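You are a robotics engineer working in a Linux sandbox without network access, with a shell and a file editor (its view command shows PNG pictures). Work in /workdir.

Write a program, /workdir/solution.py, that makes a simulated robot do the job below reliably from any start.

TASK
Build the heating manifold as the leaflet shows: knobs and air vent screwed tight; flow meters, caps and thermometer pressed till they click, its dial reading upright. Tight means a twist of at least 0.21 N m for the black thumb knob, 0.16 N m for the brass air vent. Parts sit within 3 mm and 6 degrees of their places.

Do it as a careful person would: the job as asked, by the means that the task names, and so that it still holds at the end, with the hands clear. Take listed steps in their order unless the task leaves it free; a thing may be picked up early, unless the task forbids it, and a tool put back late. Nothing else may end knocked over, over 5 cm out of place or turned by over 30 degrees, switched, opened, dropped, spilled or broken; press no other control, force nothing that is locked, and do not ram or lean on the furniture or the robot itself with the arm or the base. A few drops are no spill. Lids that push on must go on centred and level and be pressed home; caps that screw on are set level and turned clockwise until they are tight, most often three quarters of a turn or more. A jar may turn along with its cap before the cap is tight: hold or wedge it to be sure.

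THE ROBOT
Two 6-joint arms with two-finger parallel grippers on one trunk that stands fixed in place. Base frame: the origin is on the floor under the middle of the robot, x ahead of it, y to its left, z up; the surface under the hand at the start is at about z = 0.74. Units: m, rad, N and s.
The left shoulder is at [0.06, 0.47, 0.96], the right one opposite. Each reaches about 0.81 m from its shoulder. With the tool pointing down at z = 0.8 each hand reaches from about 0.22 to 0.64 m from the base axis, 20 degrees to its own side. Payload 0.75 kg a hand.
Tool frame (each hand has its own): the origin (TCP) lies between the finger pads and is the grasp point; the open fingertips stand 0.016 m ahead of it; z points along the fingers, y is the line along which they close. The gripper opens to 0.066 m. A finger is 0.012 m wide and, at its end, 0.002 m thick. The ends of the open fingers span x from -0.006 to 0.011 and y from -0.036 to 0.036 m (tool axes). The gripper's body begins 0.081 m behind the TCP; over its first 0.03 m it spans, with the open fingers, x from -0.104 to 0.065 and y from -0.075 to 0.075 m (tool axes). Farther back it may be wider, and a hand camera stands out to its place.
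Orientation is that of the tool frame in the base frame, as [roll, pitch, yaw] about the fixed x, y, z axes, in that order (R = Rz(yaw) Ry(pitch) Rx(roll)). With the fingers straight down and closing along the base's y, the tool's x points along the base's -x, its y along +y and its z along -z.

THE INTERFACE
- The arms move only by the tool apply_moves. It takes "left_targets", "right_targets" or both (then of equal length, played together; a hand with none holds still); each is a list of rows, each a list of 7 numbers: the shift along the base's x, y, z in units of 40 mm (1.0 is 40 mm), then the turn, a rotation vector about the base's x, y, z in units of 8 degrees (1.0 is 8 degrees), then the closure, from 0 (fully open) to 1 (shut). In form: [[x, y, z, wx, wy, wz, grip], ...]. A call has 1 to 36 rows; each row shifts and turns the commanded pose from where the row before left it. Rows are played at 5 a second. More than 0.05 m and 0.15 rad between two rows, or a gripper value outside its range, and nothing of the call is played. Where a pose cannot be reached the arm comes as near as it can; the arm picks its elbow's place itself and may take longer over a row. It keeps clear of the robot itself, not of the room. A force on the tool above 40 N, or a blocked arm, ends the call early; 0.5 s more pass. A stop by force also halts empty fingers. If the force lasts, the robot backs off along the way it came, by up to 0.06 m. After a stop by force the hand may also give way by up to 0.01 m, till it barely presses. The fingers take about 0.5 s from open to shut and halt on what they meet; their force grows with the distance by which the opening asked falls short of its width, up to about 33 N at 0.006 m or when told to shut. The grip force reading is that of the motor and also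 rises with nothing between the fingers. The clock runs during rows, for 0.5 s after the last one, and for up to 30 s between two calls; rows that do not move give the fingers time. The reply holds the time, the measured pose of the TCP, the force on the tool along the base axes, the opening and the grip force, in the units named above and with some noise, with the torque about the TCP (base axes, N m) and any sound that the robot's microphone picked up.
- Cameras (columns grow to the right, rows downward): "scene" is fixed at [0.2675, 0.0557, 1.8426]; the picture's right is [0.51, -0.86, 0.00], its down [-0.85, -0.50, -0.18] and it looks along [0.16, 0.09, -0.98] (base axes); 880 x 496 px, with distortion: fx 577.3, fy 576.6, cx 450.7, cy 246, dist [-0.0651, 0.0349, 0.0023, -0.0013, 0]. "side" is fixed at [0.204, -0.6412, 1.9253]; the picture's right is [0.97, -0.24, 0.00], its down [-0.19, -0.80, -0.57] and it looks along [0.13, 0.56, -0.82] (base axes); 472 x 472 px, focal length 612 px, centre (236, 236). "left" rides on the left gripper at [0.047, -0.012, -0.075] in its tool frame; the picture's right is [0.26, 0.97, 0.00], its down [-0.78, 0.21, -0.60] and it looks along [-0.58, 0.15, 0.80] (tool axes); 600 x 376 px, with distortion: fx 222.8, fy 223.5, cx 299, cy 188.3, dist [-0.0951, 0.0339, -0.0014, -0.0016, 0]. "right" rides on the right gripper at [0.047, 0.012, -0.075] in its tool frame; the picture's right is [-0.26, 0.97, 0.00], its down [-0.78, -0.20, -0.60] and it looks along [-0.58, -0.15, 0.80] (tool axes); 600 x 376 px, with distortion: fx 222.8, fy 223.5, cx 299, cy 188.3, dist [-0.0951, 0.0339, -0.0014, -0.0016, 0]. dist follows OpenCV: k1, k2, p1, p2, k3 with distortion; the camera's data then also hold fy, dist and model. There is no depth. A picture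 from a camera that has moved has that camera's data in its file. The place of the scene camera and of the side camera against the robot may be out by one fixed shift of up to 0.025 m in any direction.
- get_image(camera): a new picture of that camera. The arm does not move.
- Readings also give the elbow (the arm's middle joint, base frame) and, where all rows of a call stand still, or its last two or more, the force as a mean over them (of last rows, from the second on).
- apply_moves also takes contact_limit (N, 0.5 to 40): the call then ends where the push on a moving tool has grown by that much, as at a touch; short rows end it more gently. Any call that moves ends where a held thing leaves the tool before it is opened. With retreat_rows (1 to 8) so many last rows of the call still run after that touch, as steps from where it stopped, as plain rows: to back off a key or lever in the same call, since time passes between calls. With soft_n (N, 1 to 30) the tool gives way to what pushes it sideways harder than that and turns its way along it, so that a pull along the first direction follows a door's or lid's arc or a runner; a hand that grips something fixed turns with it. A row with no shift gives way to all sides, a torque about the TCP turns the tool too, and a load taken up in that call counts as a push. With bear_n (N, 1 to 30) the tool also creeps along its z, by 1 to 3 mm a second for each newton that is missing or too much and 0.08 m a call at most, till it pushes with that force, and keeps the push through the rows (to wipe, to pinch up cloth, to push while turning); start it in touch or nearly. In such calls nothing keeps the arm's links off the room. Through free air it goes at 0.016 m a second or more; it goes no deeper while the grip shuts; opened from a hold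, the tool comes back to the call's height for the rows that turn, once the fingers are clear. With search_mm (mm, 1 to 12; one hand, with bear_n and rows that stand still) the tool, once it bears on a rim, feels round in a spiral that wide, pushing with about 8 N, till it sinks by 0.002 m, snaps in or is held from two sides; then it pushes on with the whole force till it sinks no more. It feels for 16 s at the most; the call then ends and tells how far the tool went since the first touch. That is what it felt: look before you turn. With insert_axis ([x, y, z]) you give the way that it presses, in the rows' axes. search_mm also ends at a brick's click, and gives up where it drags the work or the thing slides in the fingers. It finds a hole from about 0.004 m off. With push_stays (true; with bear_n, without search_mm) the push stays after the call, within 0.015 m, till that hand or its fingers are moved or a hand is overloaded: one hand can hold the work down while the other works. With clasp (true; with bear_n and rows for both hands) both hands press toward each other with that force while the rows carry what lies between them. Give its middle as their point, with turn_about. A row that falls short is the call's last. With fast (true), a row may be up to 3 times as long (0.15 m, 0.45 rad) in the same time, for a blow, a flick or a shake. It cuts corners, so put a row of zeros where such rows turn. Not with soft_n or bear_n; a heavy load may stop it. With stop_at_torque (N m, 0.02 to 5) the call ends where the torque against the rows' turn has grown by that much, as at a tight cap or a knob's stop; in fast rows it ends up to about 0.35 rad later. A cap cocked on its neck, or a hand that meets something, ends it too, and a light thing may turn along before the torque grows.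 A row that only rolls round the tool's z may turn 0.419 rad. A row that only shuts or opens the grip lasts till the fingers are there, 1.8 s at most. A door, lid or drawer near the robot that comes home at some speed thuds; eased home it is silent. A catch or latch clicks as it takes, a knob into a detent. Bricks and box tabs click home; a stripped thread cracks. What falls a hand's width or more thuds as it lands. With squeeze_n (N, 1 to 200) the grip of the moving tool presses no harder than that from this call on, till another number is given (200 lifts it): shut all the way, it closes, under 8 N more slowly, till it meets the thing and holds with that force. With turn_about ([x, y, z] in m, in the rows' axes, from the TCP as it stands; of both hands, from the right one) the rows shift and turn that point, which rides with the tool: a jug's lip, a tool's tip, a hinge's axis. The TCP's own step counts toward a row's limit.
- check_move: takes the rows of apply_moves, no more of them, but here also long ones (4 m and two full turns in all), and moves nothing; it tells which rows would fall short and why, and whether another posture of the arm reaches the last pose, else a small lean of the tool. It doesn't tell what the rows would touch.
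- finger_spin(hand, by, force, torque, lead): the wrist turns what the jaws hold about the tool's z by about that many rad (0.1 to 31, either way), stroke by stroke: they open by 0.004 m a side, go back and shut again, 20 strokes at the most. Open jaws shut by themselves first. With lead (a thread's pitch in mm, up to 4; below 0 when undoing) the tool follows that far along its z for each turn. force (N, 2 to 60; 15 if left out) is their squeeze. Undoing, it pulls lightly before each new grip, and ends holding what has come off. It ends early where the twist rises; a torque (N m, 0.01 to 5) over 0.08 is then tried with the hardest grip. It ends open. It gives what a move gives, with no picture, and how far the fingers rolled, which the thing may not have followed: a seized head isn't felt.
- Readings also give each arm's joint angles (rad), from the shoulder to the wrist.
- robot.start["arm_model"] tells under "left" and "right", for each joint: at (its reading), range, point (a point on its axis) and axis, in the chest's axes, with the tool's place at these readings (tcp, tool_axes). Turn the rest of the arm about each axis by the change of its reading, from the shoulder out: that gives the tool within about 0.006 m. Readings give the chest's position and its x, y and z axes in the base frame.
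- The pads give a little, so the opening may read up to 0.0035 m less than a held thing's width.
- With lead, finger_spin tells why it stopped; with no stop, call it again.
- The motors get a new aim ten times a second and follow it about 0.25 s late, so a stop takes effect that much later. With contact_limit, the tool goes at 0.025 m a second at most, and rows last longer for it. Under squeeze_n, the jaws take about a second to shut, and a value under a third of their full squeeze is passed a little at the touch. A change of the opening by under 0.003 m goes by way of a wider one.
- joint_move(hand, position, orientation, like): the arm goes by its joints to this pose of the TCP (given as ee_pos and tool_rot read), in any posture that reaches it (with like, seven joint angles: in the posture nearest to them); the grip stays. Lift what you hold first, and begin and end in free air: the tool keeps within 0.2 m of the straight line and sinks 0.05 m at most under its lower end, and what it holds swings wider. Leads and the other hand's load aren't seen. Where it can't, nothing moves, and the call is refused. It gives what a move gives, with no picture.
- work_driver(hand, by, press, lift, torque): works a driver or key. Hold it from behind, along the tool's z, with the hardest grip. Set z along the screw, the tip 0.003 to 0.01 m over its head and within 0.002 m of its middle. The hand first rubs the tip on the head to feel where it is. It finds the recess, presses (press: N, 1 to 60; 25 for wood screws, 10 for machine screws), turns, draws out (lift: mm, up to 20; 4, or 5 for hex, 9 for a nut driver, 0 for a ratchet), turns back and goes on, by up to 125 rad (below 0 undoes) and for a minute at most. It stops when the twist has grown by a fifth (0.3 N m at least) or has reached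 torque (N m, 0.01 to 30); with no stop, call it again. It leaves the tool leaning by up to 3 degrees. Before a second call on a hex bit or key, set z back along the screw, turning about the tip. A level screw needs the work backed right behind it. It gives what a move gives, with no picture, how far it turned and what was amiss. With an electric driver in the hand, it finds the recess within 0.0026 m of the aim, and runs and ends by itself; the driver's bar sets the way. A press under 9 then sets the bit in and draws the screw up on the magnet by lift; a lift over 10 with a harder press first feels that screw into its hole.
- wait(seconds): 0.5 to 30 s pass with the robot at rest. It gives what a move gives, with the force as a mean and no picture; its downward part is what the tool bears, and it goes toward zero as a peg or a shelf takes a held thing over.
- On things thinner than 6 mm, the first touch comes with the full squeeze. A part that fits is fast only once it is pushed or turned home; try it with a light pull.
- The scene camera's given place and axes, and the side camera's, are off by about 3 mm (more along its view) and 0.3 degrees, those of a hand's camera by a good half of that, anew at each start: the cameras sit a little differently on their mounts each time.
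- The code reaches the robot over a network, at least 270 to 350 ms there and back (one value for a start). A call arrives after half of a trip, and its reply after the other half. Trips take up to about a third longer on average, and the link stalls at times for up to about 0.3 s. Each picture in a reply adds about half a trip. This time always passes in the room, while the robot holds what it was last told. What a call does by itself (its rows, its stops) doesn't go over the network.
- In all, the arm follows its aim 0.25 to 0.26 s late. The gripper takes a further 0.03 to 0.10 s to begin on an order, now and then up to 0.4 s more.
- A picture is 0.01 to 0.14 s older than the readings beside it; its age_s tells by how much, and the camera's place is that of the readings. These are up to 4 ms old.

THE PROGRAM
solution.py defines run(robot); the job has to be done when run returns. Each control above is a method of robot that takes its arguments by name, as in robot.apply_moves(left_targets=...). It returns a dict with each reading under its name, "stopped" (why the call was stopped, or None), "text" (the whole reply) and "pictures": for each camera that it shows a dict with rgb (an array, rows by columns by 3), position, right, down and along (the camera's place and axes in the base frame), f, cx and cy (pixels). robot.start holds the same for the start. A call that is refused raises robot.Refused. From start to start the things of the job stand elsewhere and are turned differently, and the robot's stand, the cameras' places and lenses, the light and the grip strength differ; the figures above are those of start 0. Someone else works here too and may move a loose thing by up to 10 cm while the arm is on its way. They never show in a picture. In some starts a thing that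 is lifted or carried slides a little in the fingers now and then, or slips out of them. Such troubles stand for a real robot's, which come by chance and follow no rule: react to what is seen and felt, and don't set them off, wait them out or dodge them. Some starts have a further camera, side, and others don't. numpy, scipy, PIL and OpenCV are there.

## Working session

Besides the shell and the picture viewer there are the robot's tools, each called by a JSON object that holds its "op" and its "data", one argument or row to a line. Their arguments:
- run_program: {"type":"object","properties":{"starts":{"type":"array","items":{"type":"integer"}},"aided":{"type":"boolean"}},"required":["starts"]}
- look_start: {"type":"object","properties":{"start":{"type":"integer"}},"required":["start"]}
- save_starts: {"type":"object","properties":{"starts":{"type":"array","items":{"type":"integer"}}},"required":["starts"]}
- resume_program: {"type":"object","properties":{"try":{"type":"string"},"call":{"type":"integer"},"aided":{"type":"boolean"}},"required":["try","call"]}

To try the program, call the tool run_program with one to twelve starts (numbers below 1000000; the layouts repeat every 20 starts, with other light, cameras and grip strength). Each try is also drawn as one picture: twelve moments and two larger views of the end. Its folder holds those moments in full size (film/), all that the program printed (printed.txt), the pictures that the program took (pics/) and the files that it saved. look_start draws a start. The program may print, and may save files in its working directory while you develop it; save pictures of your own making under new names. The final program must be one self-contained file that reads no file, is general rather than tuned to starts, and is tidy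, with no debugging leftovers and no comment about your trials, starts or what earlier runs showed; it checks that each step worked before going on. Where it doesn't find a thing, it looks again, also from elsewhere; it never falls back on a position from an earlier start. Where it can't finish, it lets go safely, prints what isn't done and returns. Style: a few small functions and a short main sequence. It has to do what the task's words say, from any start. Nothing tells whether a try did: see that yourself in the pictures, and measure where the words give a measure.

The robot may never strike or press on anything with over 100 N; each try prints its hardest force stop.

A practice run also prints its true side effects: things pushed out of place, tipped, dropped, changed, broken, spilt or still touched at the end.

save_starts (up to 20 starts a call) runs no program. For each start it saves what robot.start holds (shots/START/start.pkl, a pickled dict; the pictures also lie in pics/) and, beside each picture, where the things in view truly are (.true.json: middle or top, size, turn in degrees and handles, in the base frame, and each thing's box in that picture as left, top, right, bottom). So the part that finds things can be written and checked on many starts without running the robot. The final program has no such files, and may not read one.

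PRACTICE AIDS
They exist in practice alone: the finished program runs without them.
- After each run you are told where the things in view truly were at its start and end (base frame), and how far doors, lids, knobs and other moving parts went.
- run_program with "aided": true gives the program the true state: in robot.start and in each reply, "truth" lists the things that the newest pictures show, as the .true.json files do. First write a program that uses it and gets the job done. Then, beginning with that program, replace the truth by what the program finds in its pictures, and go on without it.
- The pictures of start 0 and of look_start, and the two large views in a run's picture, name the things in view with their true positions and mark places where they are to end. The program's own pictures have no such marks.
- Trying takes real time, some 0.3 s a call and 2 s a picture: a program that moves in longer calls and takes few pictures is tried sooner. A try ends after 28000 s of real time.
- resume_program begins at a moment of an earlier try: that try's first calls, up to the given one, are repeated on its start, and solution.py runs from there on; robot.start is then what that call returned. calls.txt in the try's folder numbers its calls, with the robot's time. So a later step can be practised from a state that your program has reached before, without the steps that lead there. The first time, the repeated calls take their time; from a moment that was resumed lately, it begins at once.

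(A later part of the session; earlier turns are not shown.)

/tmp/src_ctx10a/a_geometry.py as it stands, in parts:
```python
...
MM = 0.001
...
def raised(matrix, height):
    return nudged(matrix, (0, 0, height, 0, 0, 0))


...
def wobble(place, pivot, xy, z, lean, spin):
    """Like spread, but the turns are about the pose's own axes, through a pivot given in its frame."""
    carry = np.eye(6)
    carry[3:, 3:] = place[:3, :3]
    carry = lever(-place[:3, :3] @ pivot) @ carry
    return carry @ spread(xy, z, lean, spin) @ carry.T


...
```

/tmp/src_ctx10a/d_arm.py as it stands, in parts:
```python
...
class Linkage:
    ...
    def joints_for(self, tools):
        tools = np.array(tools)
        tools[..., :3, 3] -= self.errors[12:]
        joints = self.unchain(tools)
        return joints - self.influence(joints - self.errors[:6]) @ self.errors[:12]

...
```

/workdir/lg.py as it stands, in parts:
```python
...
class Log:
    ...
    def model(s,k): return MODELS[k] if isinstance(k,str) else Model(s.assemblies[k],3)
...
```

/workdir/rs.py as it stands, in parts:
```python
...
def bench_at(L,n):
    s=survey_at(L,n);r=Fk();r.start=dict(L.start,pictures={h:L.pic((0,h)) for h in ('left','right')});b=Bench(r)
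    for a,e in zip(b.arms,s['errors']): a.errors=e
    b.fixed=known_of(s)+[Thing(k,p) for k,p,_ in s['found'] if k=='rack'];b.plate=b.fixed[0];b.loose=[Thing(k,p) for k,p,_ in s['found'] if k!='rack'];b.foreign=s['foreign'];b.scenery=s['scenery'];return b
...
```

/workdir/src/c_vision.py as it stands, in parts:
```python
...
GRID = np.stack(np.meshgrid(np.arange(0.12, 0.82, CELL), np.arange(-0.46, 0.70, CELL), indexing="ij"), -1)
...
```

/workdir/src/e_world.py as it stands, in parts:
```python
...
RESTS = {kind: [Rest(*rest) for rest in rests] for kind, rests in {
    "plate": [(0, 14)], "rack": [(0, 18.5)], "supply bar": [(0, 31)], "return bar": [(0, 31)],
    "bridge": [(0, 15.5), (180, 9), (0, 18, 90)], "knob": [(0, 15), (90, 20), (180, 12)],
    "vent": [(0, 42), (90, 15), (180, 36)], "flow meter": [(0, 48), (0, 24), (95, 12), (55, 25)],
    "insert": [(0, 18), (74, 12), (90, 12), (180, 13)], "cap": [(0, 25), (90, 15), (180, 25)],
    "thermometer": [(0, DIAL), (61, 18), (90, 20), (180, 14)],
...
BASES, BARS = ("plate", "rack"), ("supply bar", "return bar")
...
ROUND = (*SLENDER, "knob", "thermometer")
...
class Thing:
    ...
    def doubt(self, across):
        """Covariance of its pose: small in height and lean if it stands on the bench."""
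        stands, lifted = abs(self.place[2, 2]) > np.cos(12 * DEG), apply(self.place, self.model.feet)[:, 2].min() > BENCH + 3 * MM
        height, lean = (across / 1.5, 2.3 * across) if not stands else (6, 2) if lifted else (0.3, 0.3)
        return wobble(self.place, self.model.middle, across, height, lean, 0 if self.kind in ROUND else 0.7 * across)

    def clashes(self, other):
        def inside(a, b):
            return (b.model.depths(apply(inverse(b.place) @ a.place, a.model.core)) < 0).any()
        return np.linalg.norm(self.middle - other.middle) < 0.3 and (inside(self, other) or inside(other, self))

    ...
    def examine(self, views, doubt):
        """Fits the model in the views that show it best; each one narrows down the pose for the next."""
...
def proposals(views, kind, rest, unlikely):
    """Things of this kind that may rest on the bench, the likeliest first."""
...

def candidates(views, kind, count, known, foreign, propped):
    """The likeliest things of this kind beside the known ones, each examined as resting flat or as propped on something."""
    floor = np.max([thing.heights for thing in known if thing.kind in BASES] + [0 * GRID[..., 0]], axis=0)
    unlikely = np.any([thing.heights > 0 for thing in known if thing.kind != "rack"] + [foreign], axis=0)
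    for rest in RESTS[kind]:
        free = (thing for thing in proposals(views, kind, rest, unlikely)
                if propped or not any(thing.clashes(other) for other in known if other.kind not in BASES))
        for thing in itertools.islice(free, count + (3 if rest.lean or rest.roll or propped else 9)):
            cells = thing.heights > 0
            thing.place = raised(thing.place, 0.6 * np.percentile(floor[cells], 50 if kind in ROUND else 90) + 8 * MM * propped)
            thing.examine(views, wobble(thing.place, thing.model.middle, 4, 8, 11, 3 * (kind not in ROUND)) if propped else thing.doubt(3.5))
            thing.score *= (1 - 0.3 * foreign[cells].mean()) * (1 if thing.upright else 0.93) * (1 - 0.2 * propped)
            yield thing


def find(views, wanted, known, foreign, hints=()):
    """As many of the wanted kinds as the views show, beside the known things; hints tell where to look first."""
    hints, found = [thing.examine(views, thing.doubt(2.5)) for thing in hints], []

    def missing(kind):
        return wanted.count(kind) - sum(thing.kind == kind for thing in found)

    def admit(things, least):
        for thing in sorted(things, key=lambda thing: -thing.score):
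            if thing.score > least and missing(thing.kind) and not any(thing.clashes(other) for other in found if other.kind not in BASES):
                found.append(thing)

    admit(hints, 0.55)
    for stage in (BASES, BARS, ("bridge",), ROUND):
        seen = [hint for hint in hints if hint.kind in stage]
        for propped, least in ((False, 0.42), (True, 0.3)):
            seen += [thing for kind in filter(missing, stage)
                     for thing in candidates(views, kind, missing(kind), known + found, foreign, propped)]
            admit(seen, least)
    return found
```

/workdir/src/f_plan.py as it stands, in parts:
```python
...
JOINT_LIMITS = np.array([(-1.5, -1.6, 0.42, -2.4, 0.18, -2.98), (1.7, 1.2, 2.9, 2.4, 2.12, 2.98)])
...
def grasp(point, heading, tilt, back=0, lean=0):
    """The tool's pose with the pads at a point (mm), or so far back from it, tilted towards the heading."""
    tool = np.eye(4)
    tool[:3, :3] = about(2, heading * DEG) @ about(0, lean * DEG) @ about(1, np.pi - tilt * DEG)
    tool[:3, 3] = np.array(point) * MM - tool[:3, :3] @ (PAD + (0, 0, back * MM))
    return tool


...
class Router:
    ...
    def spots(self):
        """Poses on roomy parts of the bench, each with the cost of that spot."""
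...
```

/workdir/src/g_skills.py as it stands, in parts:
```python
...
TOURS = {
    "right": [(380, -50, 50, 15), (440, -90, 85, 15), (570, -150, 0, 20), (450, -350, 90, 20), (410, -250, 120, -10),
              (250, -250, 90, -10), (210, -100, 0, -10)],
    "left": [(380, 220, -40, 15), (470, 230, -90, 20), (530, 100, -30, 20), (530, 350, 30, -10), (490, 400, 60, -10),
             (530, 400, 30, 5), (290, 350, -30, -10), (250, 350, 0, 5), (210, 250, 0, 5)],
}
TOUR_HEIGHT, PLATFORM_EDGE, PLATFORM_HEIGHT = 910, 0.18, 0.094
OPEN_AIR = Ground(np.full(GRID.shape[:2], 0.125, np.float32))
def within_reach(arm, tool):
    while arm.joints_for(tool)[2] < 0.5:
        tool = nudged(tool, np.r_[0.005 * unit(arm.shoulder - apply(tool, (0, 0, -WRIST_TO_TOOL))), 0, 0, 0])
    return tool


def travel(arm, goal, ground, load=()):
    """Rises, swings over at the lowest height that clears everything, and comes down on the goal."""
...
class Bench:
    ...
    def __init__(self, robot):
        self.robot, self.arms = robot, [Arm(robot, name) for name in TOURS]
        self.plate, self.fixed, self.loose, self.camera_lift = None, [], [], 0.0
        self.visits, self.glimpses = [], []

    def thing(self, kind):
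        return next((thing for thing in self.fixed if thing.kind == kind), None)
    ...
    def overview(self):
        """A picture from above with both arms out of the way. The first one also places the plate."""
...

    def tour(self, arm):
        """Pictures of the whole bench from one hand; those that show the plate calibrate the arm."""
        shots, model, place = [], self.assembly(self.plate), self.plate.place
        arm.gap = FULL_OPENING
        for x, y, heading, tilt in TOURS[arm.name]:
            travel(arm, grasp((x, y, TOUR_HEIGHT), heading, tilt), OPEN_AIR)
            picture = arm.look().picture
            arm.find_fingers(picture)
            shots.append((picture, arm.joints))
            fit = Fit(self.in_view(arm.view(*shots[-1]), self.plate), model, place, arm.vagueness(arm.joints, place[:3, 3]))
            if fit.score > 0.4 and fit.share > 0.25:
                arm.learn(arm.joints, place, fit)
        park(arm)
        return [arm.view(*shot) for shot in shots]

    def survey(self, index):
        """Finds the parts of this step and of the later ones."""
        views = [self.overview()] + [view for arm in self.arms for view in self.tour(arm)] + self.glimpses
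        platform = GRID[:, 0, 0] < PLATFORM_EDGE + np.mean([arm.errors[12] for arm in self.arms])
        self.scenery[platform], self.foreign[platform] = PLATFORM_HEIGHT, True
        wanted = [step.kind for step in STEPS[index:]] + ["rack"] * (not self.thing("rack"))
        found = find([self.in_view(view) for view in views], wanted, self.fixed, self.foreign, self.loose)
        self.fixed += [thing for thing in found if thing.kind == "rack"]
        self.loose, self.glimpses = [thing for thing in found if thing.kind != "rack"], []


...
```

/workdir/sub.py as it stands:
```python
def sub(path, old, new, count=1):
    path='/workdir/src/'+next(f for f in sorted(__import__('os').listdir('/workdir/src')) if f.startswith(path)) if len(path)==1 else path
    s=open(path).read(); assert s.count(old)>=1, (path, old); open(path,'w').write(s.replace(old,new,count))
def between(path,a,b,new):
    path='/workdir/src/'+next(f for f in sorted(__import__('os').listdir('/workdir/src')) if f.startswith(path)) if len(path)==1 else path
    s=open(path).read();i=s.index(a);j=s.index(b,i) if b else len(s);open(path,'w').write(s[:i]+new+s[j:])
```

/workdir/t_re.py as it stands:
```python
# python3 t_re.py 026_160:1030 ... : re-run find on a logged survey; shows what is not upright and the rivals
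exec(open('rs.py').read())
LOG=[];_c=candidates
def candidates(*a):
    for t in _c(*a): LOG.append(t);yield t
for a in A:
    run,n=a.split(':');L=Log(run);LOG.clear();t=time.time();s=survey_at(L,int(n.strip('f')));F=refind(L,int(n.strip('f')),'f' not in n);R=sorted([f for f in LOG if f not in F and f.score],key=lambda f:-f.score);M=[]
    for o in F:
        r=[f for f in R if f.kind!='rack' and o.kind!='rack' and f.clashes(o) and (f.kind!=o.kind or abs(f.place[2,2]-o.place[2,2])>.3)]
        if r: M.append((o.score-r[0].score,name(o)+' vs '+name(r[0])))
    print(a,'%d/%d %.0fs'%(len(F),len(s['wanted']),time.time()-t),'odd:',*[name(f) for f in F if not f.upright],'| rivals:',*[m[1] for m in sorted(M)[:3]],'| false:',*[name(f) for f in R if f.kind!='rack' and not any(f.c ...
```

```bash
cd /workdir && cat rs.py sub.py; cat > /tmp/a.py <<'EOF'
exec(open('sub.py').read())
between('e','def candidates(','def find(','''def candidates(views, kind, count, known, foreign, propped, skip=0):
    """The likeliest things of this kind beside the known ones, each examined as resting flat or as propped on something."""
    floor = np.max([thing.heights for thing in known if thing.kind in BASES] + [0 * GRID[..., 0]], axis=0)
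    unlikely = np.any([thing.heights > 0 for thing in known if thing.kind != "rack"] + [foreign], axis=0)
    for rest in RESTS[kind]:
        free = (thing for thing in proposals(views, kind, rest, unlikely)
                if propped or not any(thing.clashes(other) for other in known if other.kind not in BASES))
        for thing in itertools.islice(free, count + (3 if rest.lean or rest.roll or propped else 9)):
            cells = thing.heights > 0
            thing.place = raised(thing.place, 0.6 * np.percentile(floor[cells], 50 if kind in ROUND else 90) + 8 * MM * propped)
            thing.examine(views, wobble(thing.place, thing.model.middle, 4, 8, 11, 3 * (kind not in ROUND)) if propped else thing.doubt(3.5))
            thing.score *= (1 - 0.3 * foreign[cells].mean()) * (1 if thing.upright else 0.93) * (1 - 0.2 * propped)
            yield thing


''') if 0 else None
EOF
grep -n "TROUBLE\|found " runs/029_start214/log.txt | head -20
```

```text
# rebuild a Bench, or the arguments of find, from a logged survey
import sys;A=sys.argv[1:];sys.argv=sys.argv[:1]
exec(open('/workdir/lg.py').read().split("if __name__")[0])
cv2.setNumThreads(1);np.set_printoptions(precision=2,suppress=True,linewidth=200)
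class Fk: pass
def survey_at(L,n): return [s for s in L.surveys if s['n']<=n][-1]
def known_of(s):
    K=[]
    for k,p,base in s['known']:
        t=Thing(k,p);t.base=next((o for o in K if o.kind==base),None);K.append(t)
    return K
def bench_at(L,n):
    s=survey_at(L,n);r=Fk();r.start=dict(L.start,pictures={h:L.pic((0,h)) for h in ('left','right')});b=Bench(r)
    for a,e in zip(b.arms,s['errors']): a.errors=e
    b.fixed=known_of(s)+[Thing(k,p) for k,p,_ in s['found'] if k=='rack'];b.plate=b.fixed[0];b.loose=[Thing(k,p) for k,p,_ in s['found'] if k!='rack'];b.foreign=s['foreign'];b.scenery=s['scenery'];return b
def views_of(L,s):
    C={c[0]:c[3] for c in L.calls};V=[]
    for no,cam,occ in s['views']:
        w=[r[no[1]+'_gripper_width'] for n,r in C.items() if n<=no[0] and no[1]+'_gripper_width' in r][-1:] or [.066]
        V.append(View(L.pic(no),cam,[(MODELS[k] if k!='f' else finger_model(round(w[0]*1000),True),p) for k,p in occ]))
    return V
def refind(L,n,hints=True):
    s=survey_at(L,n);return find(views_of(L,s),s['wanted'],known_of(s),s['foreign'],[Thing(k,p) for k,p in s['hints']] if hints else ())
def name(t): return '%s(%.0f %.0f %.0f l%.0f)%.2f'%(t.kind[:6],*t.middle*1000,np.degrees(np.arccos(np.clip(t.place[2,2],-1,1))),t.score)
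def sub(path, old, new, count=1):
    path='/workdir/src/'+next(f for f in sorted(__import__('os').listdir('/workdir/src')) if f.startswith(path)) if len(path)==1 else path
    s=open(path).read(); assert s.count(old)>=1, (path, old); open(path,'w').write(s.replace(old,new,count))
def between(path,a,b,new):
    path='/workdir/src/'+next(f for f in sorted(__import__('os').listdir('/workdir/src')) if f.startswith(path)) if len(path)==1 else path
    s=open(path).read();i=s.index(a);j=s.index(b,i) if b else len(s);open(path,'w').write(s[:i]+new+s[j:])
50:  37   112   found 20 of 21, cpu 25
350: 270   676   TROUBLE in next_move : no knob in sight
388: 307   783   found 14 of 15, cpu 7
391: 307   783   TROUBLE in next_move : no knob in sight
428: 342   888   found 14 of 15, cpu 12
431: 342   888   TROUBLE in next_move : no knob in sight
468: 377   997   found 14 of 15, cpu 11
471: 377   997   TROUBLE in next_move : no knob in sight
508: 412  1105   found 14 of 15, cpu 12
511: 412  1105   TROUBLE in next_move : no knob in sight
```

```bash
cd /workdir && cat > /tmp/a.py <<'EOF'
exec(open('sub.py').read())
sub('e','def candidates(views, kind, count, known, foreign, propped):','def candidates(views, kind, count, known, foreign, spare, propped):')
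sub('e','count + (3 if rest.lean or rest.roll or propped else 9)','count + spare * (1 if rest.lean or rest.roll or propped else 3)')
sub('e','for propped, least in ((False, 0.42), (True, 0.3)):','for spare, propped, least in ((3, False, 0.42), (25, False, 0.42), (3, True, 0.3)):')
sub('e','known + found, foreign, propped)]','known + found, foreign, spare, propped)]')
sub('g','''        self.visits, self.glimpses = [], []
''','''        self.visits, self.glimpses = [], []
        self.asides = itertools.cycle([(0, 0), (10, 40), (10, -40), (35, 0)])
''')
sub('g','''    def tour(self, arm):
        """Pictures of the whole bench from one hand; those that show the plate calibrate the arm."""''','''    def tour(self, arm, aside):
        """Pictures of the whole bench from one hand, so far aside of its usual spots; those that show the plate calibrate the arm."""''')
sub('g','travel(arm, grasp((x, y, TOUR_HEIGHT), heading, tilt), OPEN_AIR)','travel(arm, within_reach(arm, grasp((x + aside[0], y + aside[1], TOUR_HEIGHT), heading, tilt)), OPEN_AIR)')
sub('g','''        """Finds the parts of this step and of the later ones."""
        views = [self.overview()] + [view for arm in self.arms for view in self.tour(arm)] + self.glimpses''','''        """Finds the parts of this step and of the later ones, each time from other spots."""
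        aside = next(self.asides)
        views = [self.overview()] + [view for arm in self.arms for view in self.tour(arm, aside)] + self.glimpses''')
EOF
python3 - < /tmp/a.py; cat > /tmp/b.py <<'EOF'
exec(open('rs.py').read())
L=Log('029_214');b=bench_at(L,37)
for a in b.arms:
  for aside in [(0, 0), (10, 40), (10, -40), (35, 0)]:
    out=[]
    for x,y,h,t in TOURS[a.name]:
        g=grasp((x+aside[0],y+aside[1],TOUR_HEIGHT),h,t);w=within_reach(a,g);q=a.joints_for(w)
        room=np.minimum(q-JOINT_LIMITS[0],JOINT_LIMITS[1]-q).min()
        out.append('%.0f/%.2f/%.2f'%(np.linalg.norm(g[:3,3]-w[:3,3])*1000,q[2],room))
    print(a.name,aside,*out)
EOF
python3 - < /tmp/b.py; grep -n "tour(" *.py | grep -v "^solution\|^exp_" | head; python3 t_re.py 029_214:37 029_214:307
```

```text
right (0, 0) 0/1.43/0.74 0/1.29/0.66 0/0.96/0.46 0/1.79/0.89 0/1.71/0.92 0/2.11/0.79 0/1.74/0.63
right (10, 40) 0/1.21/0.61 0/1.06/0.52 0/0.60/0.18 0/1.72/0.88 0/1.56/0.83 0/1.97/0.75 0/1.56/0.60
right (10, -40) 0/1.56/0.73 0/1.38/0.71 0/1.06/0.52 0/1.75/0.93 0/1.77/0.93 0/2.19/0.71 0/1.87/0.70
right (35, 0) 0/1.30/0.67 0/1.11/0.55 0/0.64/0.22 0/1.63/0.85 0/1.57/0.84 0/2.03/0.87 0/1.66/0.70
left (0, 0) 0/1.88/0.66 0/1.48/0.77 0/0.92/0.44 0/1.05/0.53 0/1.44/0.76 0/1.37/0.72 0/2.10/0.80 0/2.38/0.52 0/2.24/0.66
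left (10, 40) 0/1.94/0.64 0/1.51/0.78 0/1.05/0.52 0/1.02/0.51 0/1.40/0.73 0/1.34/0.71 0/2.12/0.78 0/2.41/0.49 0/2.32/0.58
left (10, -40) 0/1.74/0.70 0/1.34/0.68 5/0.59/0.17 0/0.88/0.44 0/1.36/0.71 0/1.26/0.66 0/1.99/0.87 0/2.28/0.62 0/2.10/0.69
left (35, 0) 0/1.76/0.69 0/1.30/0.66 0/0.60/0.18 0/0.73/0.31 0/1.24/0.64 0/1.15/0.60 0/1.98/0.87 0/2.29/0.61 0/2.17/0.73
replay.py:16:    b=Bench(Replay(folder));views=[b.overview()]+[v for arm in b.arms for v in b.tour(arm)]
029_214:37 21/21 27s odd: | rivals: insert(538 521 754 l0)0.62 vs insert(538 524 750 l180)0.52 return(260 115 762 l0)0.56 vs supply(260 115 762 l0)0.43 bridge(307 -89 748 l0)0.82 vs bridge(308 -87 748 l180)0.65 | false: bridge(690 329 753 l95)0.35 knob(446 259 748 l1)0.33
029_214:307 15/15 19s odd: | rivals: knob(276 -265 749 l0)0.38 vs knob(273 -260 749 l180)0.21 | false: knob(447 259 746 l1)0.32 knob(462 174 765 l0)0.27
```

```bash
cd /workdir && sed -i 's/b.tour(arm)\]/b.tour(arm,(0,0))]/' replay.py && grep -n "TROUBLE\|do_step" runs/029_start212/log.txt | head -30; cat ll
```

```text
73:  37   109 do_step 0
136:  84   222 do_step 1
174: 105   256 do_step 2
234: 150   351 do_step 3
299: 207   447   TROUBLE in check_seat : the bridge does not sit in its place
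340: 243   549 do_step 3
374: 265   601 do_step 4
491: 389   946 do_step 5
633: 571  1364 do_step 6
765: 714  1695 do_step 7
799: 745  1752 do_step 8
832: 774  1806 do_step 9
865: 803  1855 do_step 10
898: 828  1897 do_step 11
932: 857  1945 do_step 12
1027: 936  2066     TROUBLE in insert : the insert does not go in
1076: 982  2189 do_step 12
1114:1016  2250   TROUBLE in check_seat : the insert does not sit in its place
1154:1052  2353 do_step 12
1188:1079  2404 do_step 13
1222:1100  2441 do_step 14
1269:1144  2517 do_step 15
1303:1173  2573 do_step 16
1336:1205  2628 do_step 17
1369:1233  2679 do_step 18
1402:1262  2731 do_step 19
#!/bin/sh
# ll RUN START from-call to-call [width]
awk -v a=$3 -v b=$4 '$1+0>=a && $1+0<=b' /workdir/runs/$1_start$2/log.txt | sed -E 's/^ *([0-9]+) +[0-9]+ +/\1 /; s/ +/ /g; s/-0\.0/0/g; s/\.0([] |)])/\1/g; s/\(0 0 0\|0 0 y0\)//; s/\|0 0 y/ y/g; s/; the commanded pose is now the measured one//; s/\(the readings are from after the stop\)//' | cut -c1-${5:-140}
```

```bash
cd /workdir && for r in runs/028_start1[89]? runs/029_start2??; do awk -v r=$r '/do_step/{k=$4} k~/bridge/ && /lower/ && / -1 ->/{print substr(r,6), $0}' $r/log.txt | sed 's/  */ /g' | cut -c1-170; done
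```

```text
(no output)
```

```bash
cd /workdir && ./ll 029 212 168 266 130 | grep -v "travel\|fit#.*assembly 0.[0-2]" | head -120; for r in runs/028_start1[89]? runs/029_start2??; do awk -v r=$r '/do_step/{k=$4} (k==2||k==3) && /lower/ && / -1 ->/{print substr(r,6), $0}' $r/log.txt | sed -E 's/ +/ /g; s/lower . \([^)]*\)//' | cut -c1-100; done
```

```text
174 settle R (479.6 -80 837|19.2 0.5 y179.2) -> False [0.5 1.5 2.9|-0.1 0 0.2]
175 lower R (479.6 -80.2 786.6|-0.8 0 y-0.1) 24 -> 24.15 [2.2 1.5 24.1|1 -0.3 -0.2]w19.7 F[-1 -1 2]
176 lower R (479.6 -80.2 786.6|-0.8 0 y-0.1) 15 -> 21.93 [2.6 0.9 21.9|1 -0.5 -0.2]w19.7 F[1 2 7]
177 offer R bridge@(0, -122, 47) 
178 lower R (478.7 -79.2 787 y0) 44 -> 47.23 [-0.3 0.3 47.2|1 -0.4 0.3]w19.7 F[1 1 3]
179 fit#96 bridge 0.75/0.91 [-0.2 -0.1 0.1|-0.4 0.7 0.1]
179 fit#97 bridge 0.75/0.91 [-0.1 -0.1 0.1|-0.6 0.6 0.1]
179 fit#98 assembly 0.61/0.28 [1.8 -1 -0.7|0.1 -0.8 0]
180 lower R (479.8 -80.2 786.1|-0.8 -0.1 y-0.1) 35 -> 33.74 [-2.2 0.6 33.7|0.3 1.1 0.4]w19.7 F[1 1 3]
181 fit#99 bridge 0.76/0.91 [0 0 0|0 0.2 0]
181 fit#100 bridge 0.57/0.76 [-0.9 1.8 2.5|5.1 -6.1 2.2]
181 fit#101 assembly 0.61/0.25 [1.3 -1 -0.6|-0.1 -0.8 -0.1]
181 -> (479.2 -80.1 786.6|-0.8 0.1 y-0.1)
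187 settle R (479.1 -79.9 837|20.1 0.8 y179) -> False [0.2 -0.2 5.5|-0.3 -1 -0.1]
188 lower R (479.2 -80.1 786.6|-0.8 0.1 y-0.1) 24 -> 23.31 [-0.5 0.1 23.3|0.4 1.2 0.3]w19.7 F[3 4 0]
189 lower R (479.2 -80.1 786.6|-0.8 0.1 y-0.1) 15 -> 21.38 [0 0.7 21.4|0.7 1 -0.2]w19.7 F[-1 -1 3]
190 offer R bridge@(0, -122, 47) 
191 lower R (478.7 -79.2 787 y0) 44 -> 47.21 [0.1 0.8 47.2|0.7 0.4 0]w19.7 F[1 1 3]
192 fit#102 bridge 0.76/0.91 [0 0.1 0.1|0.1 -0.1 0.1]
192 fit#103 bridge 0.76/0.91 [0 0.1 0.1|0.1 -0.1 0.1]
192 fit#104 assembly 0.61/0.27 [1.5 -0.9 -0.4|0 -0.7 -0.1]
193 lower R (479.4 -80.1 786.6|-0.7 0 y-0.1) 35 -> 35.1 [-0.7 1.1 35.1|0.4 1 -0.1]w19.7 F[1 1 3]
194 fit#105 bridge 0.76/0.91 [0 0 -0.1|0 0.1 0]
194 fit#106 bridge 0.60/0.78 [-1.4 1.7 2.4|4.7 -4.9 1.8]
194 fit#107 assembly 0.62/0.25 [1.5 -1 -0.4|0 -0.8 -0.1]
194 -> (479.3 -80.2 786.6|-0.8 0 y-0.1)
196 settle R (479.2 -78.1 837|20.1 0.8 y178.9) -> True [-0.1 0 0.2|0.6 0.6 0.1]
197 lower R (479.3 -78.2 786.6|-0.8 0 y-0.1) 24 -> 24.09 [-0.7 -0.5 24.1|-0.6 -0.6 0.2]w19.7 F[1 1 3]
198 lower R (479.3 -78.2 786.6|-0.8 0 y-0.1) 15 -> 14.44 [0.3 -1.2 14.4|-0.4 -0.6 0.2]w19.7 F[1 2 3]
199 lower R (479.3 -78.2 786.6|-0.8 0 y-0.1) -1 -> 5.081 [1.6 -1 5.1|-0.2 -1.2 -0.2]w19.7 F[-3 -3 11]
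201 let_go R 44 -> 
201 check_seat R bridge(478.7 -79.2 787 y0) bridge@(0, -122, 47)
202 fit#108 assembly 0.60/0.31 [1.4 -1.3 -0.2|0 -0.7 -0.1]
202 fit#109 bridge 0.79/0.81 [0.2 1.1 4.6|-0.5 0.7 -0.1]
204 fit#110 assembly 0.63/0.32 [2 -1.2 -0.1|0 -0.9 -0.1]
204 fit#111 bridge 0.80/0.78 [0.2 1.2 4.8|-0.3 0.7 -0.1]
206 fit#112 assembly 0.65/0.32 [1.9 -1.6 -0.3|0 -0.9 -0.1]
206 fit#113 bridge 0.82/0.74 [0.3 1.3 4.8|-0.1 0.6 -0.1]
207 TROUBLE in check_seat : the bridge does not sit in its place
207 free_hands 
208 survey 3
211 fit#114 assembly 0.63/0.89 [1.5 0.8 0.5|0.2 -0.3 0]
213 fit#115 assembly 0.64/0.99 [-0.6 0.2 -0.4|0.1 -0.1 0.1]
217 fit#117 assembly 0.56/1.00 [-3.4 1.1 -1.5|-0.1 0.2 0.2]
219 fit#118 assembly 0.66/0.42 [0.3 0.4 -0.9|0.1 0.1 -0.2]
221 fit#119 assembly 0.66/0.50 [1 1.6 1.6|0.2 -0.1 0]
223 fit#120 assembly 0.65/0.39 [1.2 2.1 2.5|0.2 -0.3 0.2]
226 fit#121 assembly 0.52/0.69 [-0.6 -0.6 1.6|-0.3 -0.3 -0.2]
228 fit#122 assembly 0.50/1.00 [-2.6 0.9 -0.4|-0.1 0.3 -0.1]
230 fit#123 assembly 0.52/0.39 [0.7 -0.7 1.1|0 -0.1 0.3]
238 fit#127 assembly 0.48/0.45 [-0.7 -0.8 0.3|-0.1 -0.1 -0.2]
242 fit#129 assembly 0.53/0.28 [1.2 -1.5 2.6|-0.2 -0.3 -0.1]
243 found 17 of 17, cpu 16
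243 bridge(479.5 -77.9 793.7|0.1 -0.5 y-0.2) 0.59
243 -> cpu18
243 do_step 3
243 next_move 3 -> Move(1.1 bridge(479.5 -77.9 793.7|0.1 -0.5 y-0.2) R tilt10 w20 own)
243 pick Move(1.1 bridge(479.5 -77.9 793.7|0.1 -0.5 y-0.2) R tilt10 w20 own)
243 approach R bridge(479.5 -77.9 793.7|0.1 -0.5 y-0.2) (-4.8 0 20.8|10 0 y0) 44
245 fit#130 bridge 0.65/1.00 [-1.2 -1.2 0.1|-0.8 -1.1 -0.2]
248 fit#131 bridge 0.60/0.94 [1.6 -0.4 1.4|0.2 0.6 -0.2]
249 settle R (475 -79.4 815.9|10.4 -0.2 y-0.5) -> True [0 0.1 0.9|-0.4 0.1 -0.3]
249 -> (480 -79.5 795.1|-0.4 0.1 y-0.6)
250 shut R bridge 20 -> w19.5 F[-3 -4 2]
252 fit#132 bridge 0.67/0.93 [-1 -1.3 -8.1|-0.3 0.4 0.1]
252 fit#133 bridge 0.65/0.95 [-1 1.7 -7.3|12.2 1.2 0.2]
252 drop_off R True -> (478.7 -79.2 787 y0),
252 mount R bridge@(0, -122, 47) 
252 insert R bridge@(0, -122, 47) 
253 offer R bridge@(0, -122, 47) 
254 lower R (478.7 -79.2 787 y0) 44 -> 42.53 [-0.2 -0.1 42.5|-0.3 0.7 -0.1]w19.5 F[0 1 2]
255 fit#134 bridge 0.62/0.93 [0.1 0 -0.3|-0.1 0.4 0]
255 fit#135 bridge 0.62/0.93 [0.1 0 -0.4|-0.2 0.6 0.1]
255 fit#136 assembly 0.65/0.58 [-0.9 -1.5 -1.4|-0.3 0.3 -0.2]
256 lower R (477.5 -80.4 786.3|0.3 0.3 y-0.3) 35 -> 36.35 [0 -0.2 36.4|-0.2 0.9 0.2]w19.5 F[1 1 3]
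257 fit#137 bridge 0.72/0.93 [0 0 0.1|0.1 -0.2 0]
257 fit#138 bridge 0.72/0.93 [0 0 0.2|0.1 -0.3 0]
257 fit#139 assembly 0.66/0.54 [-0.9 -1.6 -1.2|-0.3 0.3 -0.3]
257 -> (477.5 -80.4 786.5|0.3 0.3 y-0.3)
259 settle R (473.2 -80.5 841.2|10.3 -0.1 y-0.5) -> True [-0.2 0.6 2.9|0.2 -0.7 -0.1]
260 lower R (477.5 -80.4 786.5|0.3 0.3 y-0.3) 24 -> 25.63 [-0.1 -0.8 25.6|-0.2 0.8 0.1]w19.5 F[0 0 3]
261 lower R (477.5 -80.4 786.5|0.3 0.3 y-0.3) 15 -> 16.25 [0.5 -0.4 16.2|0 0.5 0]w19.5 F[2 2 3]
262 lower R (477.5 -80.4 786.5|0.3 0.3 y-0.3) -1 -> 0.3085 [0.8 0.6 0.3|0.4 0.5 0]w19.5 F[2 2 7]
264 let_go R 44 -> 
264 check_seat R bridge(478.7 -79.2 787 y0) bridge@(0, -122, 47)
265 fit#140 assembly 0.65/0.71 [-0.9 -1.4 -1.2|-0.3 0.2 -0.3]
265 fit#141 bridge 0.73/0.87 [-0.1 0.4 -1.9|-0.4 0.2 0]
265 do_step 4
265 next_move 4 -> Move(1.6 knob(314.2 -154.8 740.2 y0) L tilt31 w29 own)
265 pick Move(1.6 knob(314.2 -154.8 740.2 y0) L tilt31 w29 own)
265 approach L knob(314.2 -154.8 740.2 y0) (-0.4 1.1 24.7|10.1 -28.9 y110) 53
029_start202 206 488  -1 -> 1.207 [-1.0 0.4 1.2|-0.5 0.6 -0.3]w19.3 F[-6 4 5]
029_start202 235 543  -1 -> 1.072 [-0.1 0.5 1.1|0.6 0.7 0.0]w19.5 F[8 8 8]
029_start203 187 392  -1 -> 1.057 [-0.1 0.1 1.1|0.8 0.3 -0.1]w19.2 F[ 2 -1 5]
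029_start203 215 445  -1 -> 1.321 [0.1 -0.8 1.3|0.4 -0.1 0.2]w19.4 F[1 1 3]
029_start204 183 455  -1 -> -0.359 [-0.2 -0.5 -0.4|-0.4 0.5 -0.4]w19.6 F[ 3 -2 6]
029_start204 213 515  -1 -> 5.042 [1.1 0.2 5.0|0.4 -0.8 -0.2]w19.4 F[ -9 -10 10]
029_start212 147 347  -1 -> 1.813 [0.2 0.1 1.8|-0.7 0.3 0.0]w19.4 F[ 3 -2 11]
029_start212 199 437  -1 -> 5.081 [1.6 -1.0 5.1|-0.2 -1.2 -0.2]w19.7 F[-3 -3 11]
029_start212 262 598  -1 -> 0.3085 [0.8 0.6 0.3|0.4 0.5 -0.0]w19.5 F[2 2 7]
029_start214 116 272  -1 -> 0.07648 [-0.6 0.0 0.1|-0.0 -0.2 -0.0]w19.5 F[-1 1 3]
029_start214 144 328  -1 -> 6.123 [1.3 0.7 6.1|0.7 -0.9 0.3]w19.6 F[-4 -4 9]
029_start215 229 541  -1 -> 1.172 [0.3 -1.2 1.2|-1.4 0.1 -0.3]w14.2 F[ 3 -1 7]
029_start215 364 890  -1 -> -0.3497 [3.0 -0.2 -0.3|0.2 -1.1 -0.0]w19.4 F[ 1 -1 5]
029_start215 408 969  -1 -> -0.007655 [-0.6 0.5 -0.0|0.2 0.0 0.0]w19.5 F[1 2 3]
029_start216 125 293  -1 -> 1.139 [-0.0 0.5 1.1|0.2 0.2 -0.2]w19.2 F[0 0 3]
029_start216 153 348  -1 -> -0.3483 [0.4 1.0 -0.3|0.3 0.4 0.1]w20.0 F[2 3 4]
```

```bash
cd /workdir && for s in 1022 1026; do cat runs/029_start$s/printed.txt | cut -c1-220; grep -E "SHIFT|FAILED|TROUBLE|drop_off|found" runs/029_start$s/log.txt | sed -E 's/ +/ /g; s/-0\.0/0/g; s/\.[0-9]//g' | cut -c1-120; done
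```

```text
/workdir/runs/029_start1022
37 [] 20
166 [('knob', 89, np.float64(0.64)), ('knob', 89, np.float64(0.61)), ('insert', 82, np.float64(0.59)), ('thermometer', 73, np.float64(0.34))] 20
228 [('knob', 90, np.float64(0.65)), ('knob', 176, np.float64(0.64)), ('insert', 86, np.float64(0.62)), ('thermometer', 72, np.float64(0.4))] 20
331 [('knob', 90, np.float64(0.62)), ('knob', 90, np.float64(0.6)), ('thermometer', 71, np.float64(0.39))] 20
415 [('knob', 90, np.float64(0.66)), ('knob', 90, np.float64(0.59)), ('thermometer', 73, np.float64(0.41))] 20
493 [('thermometer', 72, np.float64(0.41))] 20
calls 493 clock 1210 real 1580 cpu 142 rss 240
 37 108 found 21 of 21, cpu 24
 37 108 SHIFT 76 Move(6 insert(399 -5 740|0 0 y0) R tilt36 w18 aside)
 47 150 drop_off R False -> (330 -156 746|76 0 y0),(0 0 0|0 0 y20)
 61 174 SHIFT 80 Move(10 knob(428 -152 740|0 0 y0) R tilt41 w29 aside)
 70 193 drop_off R False -> (296 -280 753|58 29 y30),(0 0 0|0 0 y-160)
 80 213 SHIFT 80 Move(9 knob(594 -131 740|-0 0 y0) R tilt41 w29 aside)
 89 229 drop_off R False -> (416 -151 753|58 -29 y-30),(0 0 0|0 0 y0)
 99 248 SHIFT 80 Move(23 thermometer(330 487 740|0 -0 y133) L tilt44 w35 aside)
 115 282 drop_off L False -> (638 75 753|-58 29 y150),(0 0 0|0 0 y-50)
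 130 310 SHIFT 98 Move(inf bridge(255 -168 740|-0 0 y-80) R tilt10 w20 own)
 130 310 FAILED no way
 166 413 found 20 of 20, cpu 13
 166 413 SHIFT 160 Move(inf knob(300 -281 755|59 30 y-60) R tilt81 w29 own)
 166 413 FAILED no way
 166 413 SHIFT 160 Move(23 knob(425 -151 755|62 -27 y-67) R tilt25 w29 aside)
 176 444 drop_off R False -> (425 -178 762|-9 17 y-60),(0 0 0|0 0 y10)
 191 473 SHIFT 168 Move(inf insert(336 -154 747|82 -1 y69) R tilt92 w18 own)
 191 473 FAILED no way
 193 485 SHIFT 145 Move(inf thermometer(655 65 750|33 52 y46) None tilt0 wNone aside)
 193 485 FAILED no way
 228 579 found 20 of 20, cpu 12
 228 579 SHIFT None Move(14 knob(301 -281 755|59 30 y-59) R tilt28 w29 aside)
 237 610 drop_off R False -> (295 -276 757|80 0 y180),(0 0 0|0 0 y-160)
 247 626 SHIFT None Move(18 knob(427 -172 760|-1 2 y-69) R tilt40 w29 aside)
 262 650 drop_off R False -> (415 -156 757|80 0 y180),(0 0 0|0 0 y20)
 273 674 SHIFT None Move(6 insert(337 -154 748|86 0 y80) R tilt36 w18 aside)
 282 693 drop_off R False -> (584 -156 740|0 0 y0),(0 0 0|0 0 y110)
 294 714 SHIFT None Move(inf thermometer(656 68 749|38 46 y47) None tilt0 wNone aside)
 294 714 FAILED no way
 331 819 found 20 of 20, cpu 15
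 331 819 SHIFT None Move(13 knob(299 -275 755|89 0 y-87) R tilt29 w29 aside)
 344 857 drop_off R False -> (335 -176 757|80 0 y180),(0 0 0|0 0 y-160)
 354 874 SHIFT None Move(14 knob(416 -170 754|89 -0 y179) R tilt28 w29 aside)
 364 890 drop_off R False -> (296 -280 757|58 29 y-150),(0 0 0|0 0 y0)
 379 914 SHIFT None Move(inf thermometer(656 68 748|39 44 y-9) None tilt0 wNone aside)
 379 914 FAILED no way
 415 1016 found 20 of 20, cpu 13
 415 1016 SHIFT None Move(14 knob(299 -277 755|60 29 y-153) R tilt28 w29 aside)
 424 1047 drop_off R False -> (416 -151 757|58 -29 y150),(0 0 0|0 0 y0)
 435 1067 SHIFT None Move(12 knob(338 -173 755|88 -0 y-88) R tilt42 w29 aside)
 444 1082 drop_off R False -> (344 -176 740|0 0 y0),(0 0 0|0 0 y80)
 456 1103 SHIFT None Move(inf thermometer(657 68 748|38 46 y-10) None tilt0 wNone aside)
 456 1103 FAILED no way
 493 1210 found 20 of 20, cpu 14
 493 1210 SHIFT None Move(inf thermometer(657 68 747|38 46 y3) None tilt0 wNone aside)
 493 1210 FAILED no way
/workdir/runs/029_start1026
37 [] 20
183 [('thermometer', 62, np.float64(0.71)), ('knob', 89, np.float64(0.64)), ('insert', 72, np.float64(0.64)), ('knob', 87, np.float64(0.63)), ('bridge', 179, np.float64(0.84))] 20
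275 [('bridge', 179, np.float64(0.91)), ('knob', 178, np.float64(0.67)), ('insert', 71, np.float64(0.65)), ('knob', 90, np.float64(0.64)), ('thermometer', 179, np.float64(0.58))] 20
411 [('thermometer', 179, np.float64(0.57)), ('knob', 178, np.float64(0.4)), ('knob', 39, np.float64(0.38))] 20
500 [('knob', 90, np.float64(0.61)), ('thermometer', 179, np.float64(0.59))] 20
568 [('thermometer', 179, np.float64(0.6)), ('knob', 90, np.float64(0.58))] 20
calls 603 clock 1589 real 1907 cpu 133 rss 271
 37 110 found 21 of 21, cpu 24
 37 110 SHIFT 76 Move(6 insert(316 499 740|-0 -0 y0) L tilt44 w18 aside)
 47 157 drop_off L False -> (517 392 746|29 57 y60),(0 0 0|0 0 y170)
 58 181 SHIFT 80 Move(10 knob(366 -306 740|0 0 y0) R tilt44 w29 aside)
 71 215 drop_off R False -> (316 -280 753|58 29 y30),(0 0 0|0 0 y-170)
 81 238 SHIFT 80 Move(10 knob(375 -136 740|0 0 y0) R tilt44 w29 aside)
 92 258 drop_off R False -> (396 -280 753|58 29 y30),(0 0 0|0 0 y-150)
 103 281 SHIFT 80 Move(23 thermometer(625 164 740|-0 -0 y-162) L tilt36 w35 aside)
 115 310 drop_off L False -> (387 504 753|80 0 y0),(0 0 0|0 0 y-110)
 125 332 SHIFT 98 Move(23 bridge(525 -221 740|-0 -0 y175) R tilt41 w20 aside)
 136 361 drop_off R False -> (520 -209 799|29 -59 y120),(0 0 0|0 0 y180)
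 183 491 found 20 of 20, cpu 10
 183 491 SHIFT 145 Move(27 thermometer(389 505 746|62 -2 y-104) L tilt31 w35 aside)
 200 536 drop_off L False -> (624 334 777|0 35 y-90),(0 0 0|0 0 y-110)
 212 565 SHIFT 160 Move(inf knob(318 -270 754|58 31 y-61) R tilt80 w29 own)
 212 565 FAILED no way
 214 578 SHIFT 168 Move(inf insert(526 390 746|30 53 y-150) R tilt62 w18 own)
 214 578 FAILED no way
 214 578 SHIFT 160 Move(27 knob(403 -275 754|61 28 y-66) R tilt29 w29 aside)
 226 603 drop_off R False -> (462 -173 762|9 -17 y120),(0 0 0|0 0 y-140)
 275 735 found 20 of 20, cpu 9
 275 735 SHIFT None Move(31 bridge(559 -270 755|0 0 y-60) R tilt43 w20 aside)
 285 764 drop_off R False -> (564 -263 798|0 88 y90),(0 0 0|0 0 y0)
 299 793 SHIFT None Move(18 knob(474 -176 760|1 0 y-100) R tilt30 w29 aside)
 301 799 TROUBLE in approach : the knob is not where it was
 301 799 FAILED the knob is not where it was
 303 810 SHIFT None Move(5 insert(526 390 747|30 53 y-149) L tilt36 w18 aside)
 313 832 drop_off L False -> (524 404 740|0 0 y0),(0 0 0|0 0 y-70)
 332 864 SHIFT None Move(14 knob(318 -270 754|58 31 y-57) R tilt28 w29 aside)
 343 896 drop_off R False -> (316 -280 757|58 29 y-150),(0 0 0|0 0 y-170)
 353 914 SHIFT None Move(27 thermometer(634 360 773|0 0 y-180) L tilt37 w13 aside)
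 365 944 drop_off L False -> (324 464 773|0 0 y180),(0 0 0|0 0 y60)
 411 1073 found 20 of 20, cpu 9
 411 1073 SHIFT None Move(27 thermometer(325 463 773|-0 0 y119) L tilt43 w13 aside)
 419 1103 TROUBLE in shut : the fingers missed the thermometer
 419 1103 FAILED the fingers missed the thermometer
 423 1119 SHIFT None Move(18 knob(474 -176 760|1 0 y-100) R tilt36 w29 aside)
 433 1139 drop_off R False -> (384 -287 757|0 -80 y90),(0 0 0|0 0 y-120)
 443 1160 SHIFT None Move(14 knob(308 -288 745|-37 12 y148) R tilt22 w29 aside)
 453 1179 drop_off R False -> (296 -280 757|58 29 y-150),(0 0 0|0 0 y-10)
 500 1308 found 20 of 20, cpu 7
 500 1308 SHIFT None Move(14 knob(297 -277 755|59 30 y-60) R tilt28 w29 aside)
 509 1335 drop_off R False -> (295 -276 757|80 0 y180),(0 0 0|0 0 y-10)
 519 1353 SHIFT None Move(27 thermometer(325 464 773|-0 0 y119) L tilt43 w13 aside)
 529 1383 TROUBLE in shut : the fingers missed the thermometer
 529 1383 FAILED the fingers missed the thermometer
 568 1496 found 20 of 20, cpu 7
 568 1496 SHIFT None Move(27 thermometer(325 465 773|-0 0 y119) L tilt43 w13 aside)
 576 1522 TROUBLE in shut : the fingers missed the thermometer
 576 1522 FAILED the fingers missed the thermometer
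 580 1539 SHIFT None Move(14 knob(296 -274 755|89 -0 y-94) R tilt29 w29 aside)
 592 1563 drop_off R False -> (296 -280 757|58 29 y-150),(0 0 0|0 0 y-10)
```

```bash
cd /workdir && ./ll 029 1026 353 420 150 | grep -v "assembly\|travel" | head -50; cat t_fall.py
```

```text
353 let_go R 53 -> 
353 SHIFT None Move(27.1 thermometer(634 360.1 773.6 y-180) L tilt37 w13 aside)
353 pick Move(27.1 thermometer(634 360.1 773.6 y-180) L tilt37 w13 aside)
353 approach L thermometer(634 360.1 773.6 y-180) (0.7 3.8 1.1|-6 -36.3 y80) 37
357 fit#123 thermometer 0.52/1.00 [-2.2 0.1 0.6|0.1 0.4 0]
360 fit#124 thermometer 0.48/1.00 [0.2 -0.2 -0.1|0.2 0.1 0]
362 settle L (631.3 363.8 772.9|5.6 -36.1 y100.3) -> True [-0.7 0.1 -0.6|0.7 0.3 -0.1]
362 -> (632 360.1 774|-0.5 0.3 y-180)
363 shut L thermometer 13 -> w14.7 F[1 0 3]
365 fit#125 thermometer 0.48/0.93 [-0.3 2.2 0.4|-3.8 -2.4 0.1]
365 fit#126 thermometer 0.42/0.81 [-0.7 1.5 -2|-32.7 -13.3 5.8]
365 drop_off L False -> (324 464 773.6 y180),(0 0 0 y60)
365 set_down L (324 464 773.6 y120)
367 fit#127 thermometer 0.50/0.93 [0 0.2 1.1|2.2 -2 0]
367 fit#128 thermometer 0.42/0.86 [4 4.2 0.5|-22.6 25.2 5.7]
368 settle L (325.3 464.4 783.1|-27.9 -21.8 y40.6) -> True [-0.5 0.6 0.9|-0.6 1.2 -0.3]
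369 lower L (324 464 773.6 y120) 4 -> 3.919 [-0.9 -0.4 3.9|0.6 -1 0.2]w14.7 F[-1 0 3]
370 lower L (324 464 773.6 y120) 1 -> 2.037 [-0.6 0.3 2|-0.2 0.1 -0.4]w14.7 F[-5 0 11]
374 let_go L 37 -> 
374 survey 0
411 found 20 of 20, cpu 9
411 knob(308.5 -288.6 745|-37.2 12.4 y148.7) 0.38
411 -> cpu11
411 SHIFT None Move(27.2 thermometer(325.7 463.9 773.6|-0.1 0.1 y119.7) L tilt43 w13 aside)
411 pick Move(27.2 thermometer(325.7 463.9 773.6|-0.1 0.1 y119.7) L tilt43 w13 aside)
411 approach L thermometer(325.7 463.9 773.6|-0.1 0.1 y119.7) (0 10.1 6.3|0 -43 y-90) 37
414 fit#145 thermometer 0.71/1.00 [-5.2 -1.4 -8.7|0.3 -0.2 0]
417 fit#146 thermometer 0.63/1.00 [-1 -0.1 0.8|0 -0.2 0]
418 settle L (328.2 467.4 759.5|-36.1 -19.5 y-150.1) -> True [-0.4 0.5 0.6|-0.6 -0.5 -0.2]
418 -> (319.5 462.4 765.8|0.3 0.4 y119.7)
419 TROUBLE in shut : the fingers missed the thermometer
419 FAILED the fingers missed the thermometer
419 free_hands 
# dry run: parts fallen over at their places; can the planner bring them home?
import sys;A=sys.argv[1:];sys.argv=sys.argv[:1]
exec(open('t_plan.py').read().split("if __name__")[0])
R=np.random.default_rng(int(A[0]))
for n in A:
  for kind,lean,roll in (('bridge',180,0),('bridge',0,90),('knob',180,0),('knob',90,0),('vent',90,0),('insert',180,0),('insert',88,0),('cap',180,0),('cap',90,0),('thermometer',180,0),('thermometer',61,0)):
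    b=bench_of(n);last=max(i for i,s in enumerate(STEPS) if s.kind==kind)
    for s in STEPS[:last]:
        t=next(t for t in b.loose if t.kind==s.kind);b.count_in(t,s)
    t=next(t for t in b.loose if t.kind==kind);t.place=pose((*t.middle[:2],BENCH))@resting(t.model,lean,R.uniform(0,6.28),roll);out=['!']*any(t.clashes(o) for o in b.loose+b.fixed[1:] if o is not t)
    try:
        for k in range(8):
            m=next_move(b,last);a=m.arm;a.move,a.held=m,inverse(m.grip);P=pose(apply(inverse(a.held),PAD));a.held=a.held@P@pose(R.normal(0,.001,3),R.normal(0,2*DEG,3)*(1,1,.3))@inverse(P)
            place,turn=m.router.drop_off(a,m.direct);m.thing.place=place@turn;b.visits.append(place);l=np.degrees(np.arccos(place[2,2]))
            out.append('%s%.0f:c%.0f'%('' if m.thing is t else '~',l,m.cost))
            if place is m.router.goal: break
            if abs(m.thing.place[2,2])<.9:
                z=m.thing.place[:3,2];m.thing.place=pose((*m.thing.middle[:2],BENCH))@resting(m.thing.model,{'bridge':0,'thermometer':61}.get(m.thing.kind,90),np.arctan2(z[1],z[0]))
        else: out.append('LOOP')
    except Trouble as e: out.append('TROUBLE '+str(e)[:12])
    print('%s%d%s'%(kind[:4],lean,'s'*bool(roll)),*out,end=' | ',flush=True)
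  print()
```

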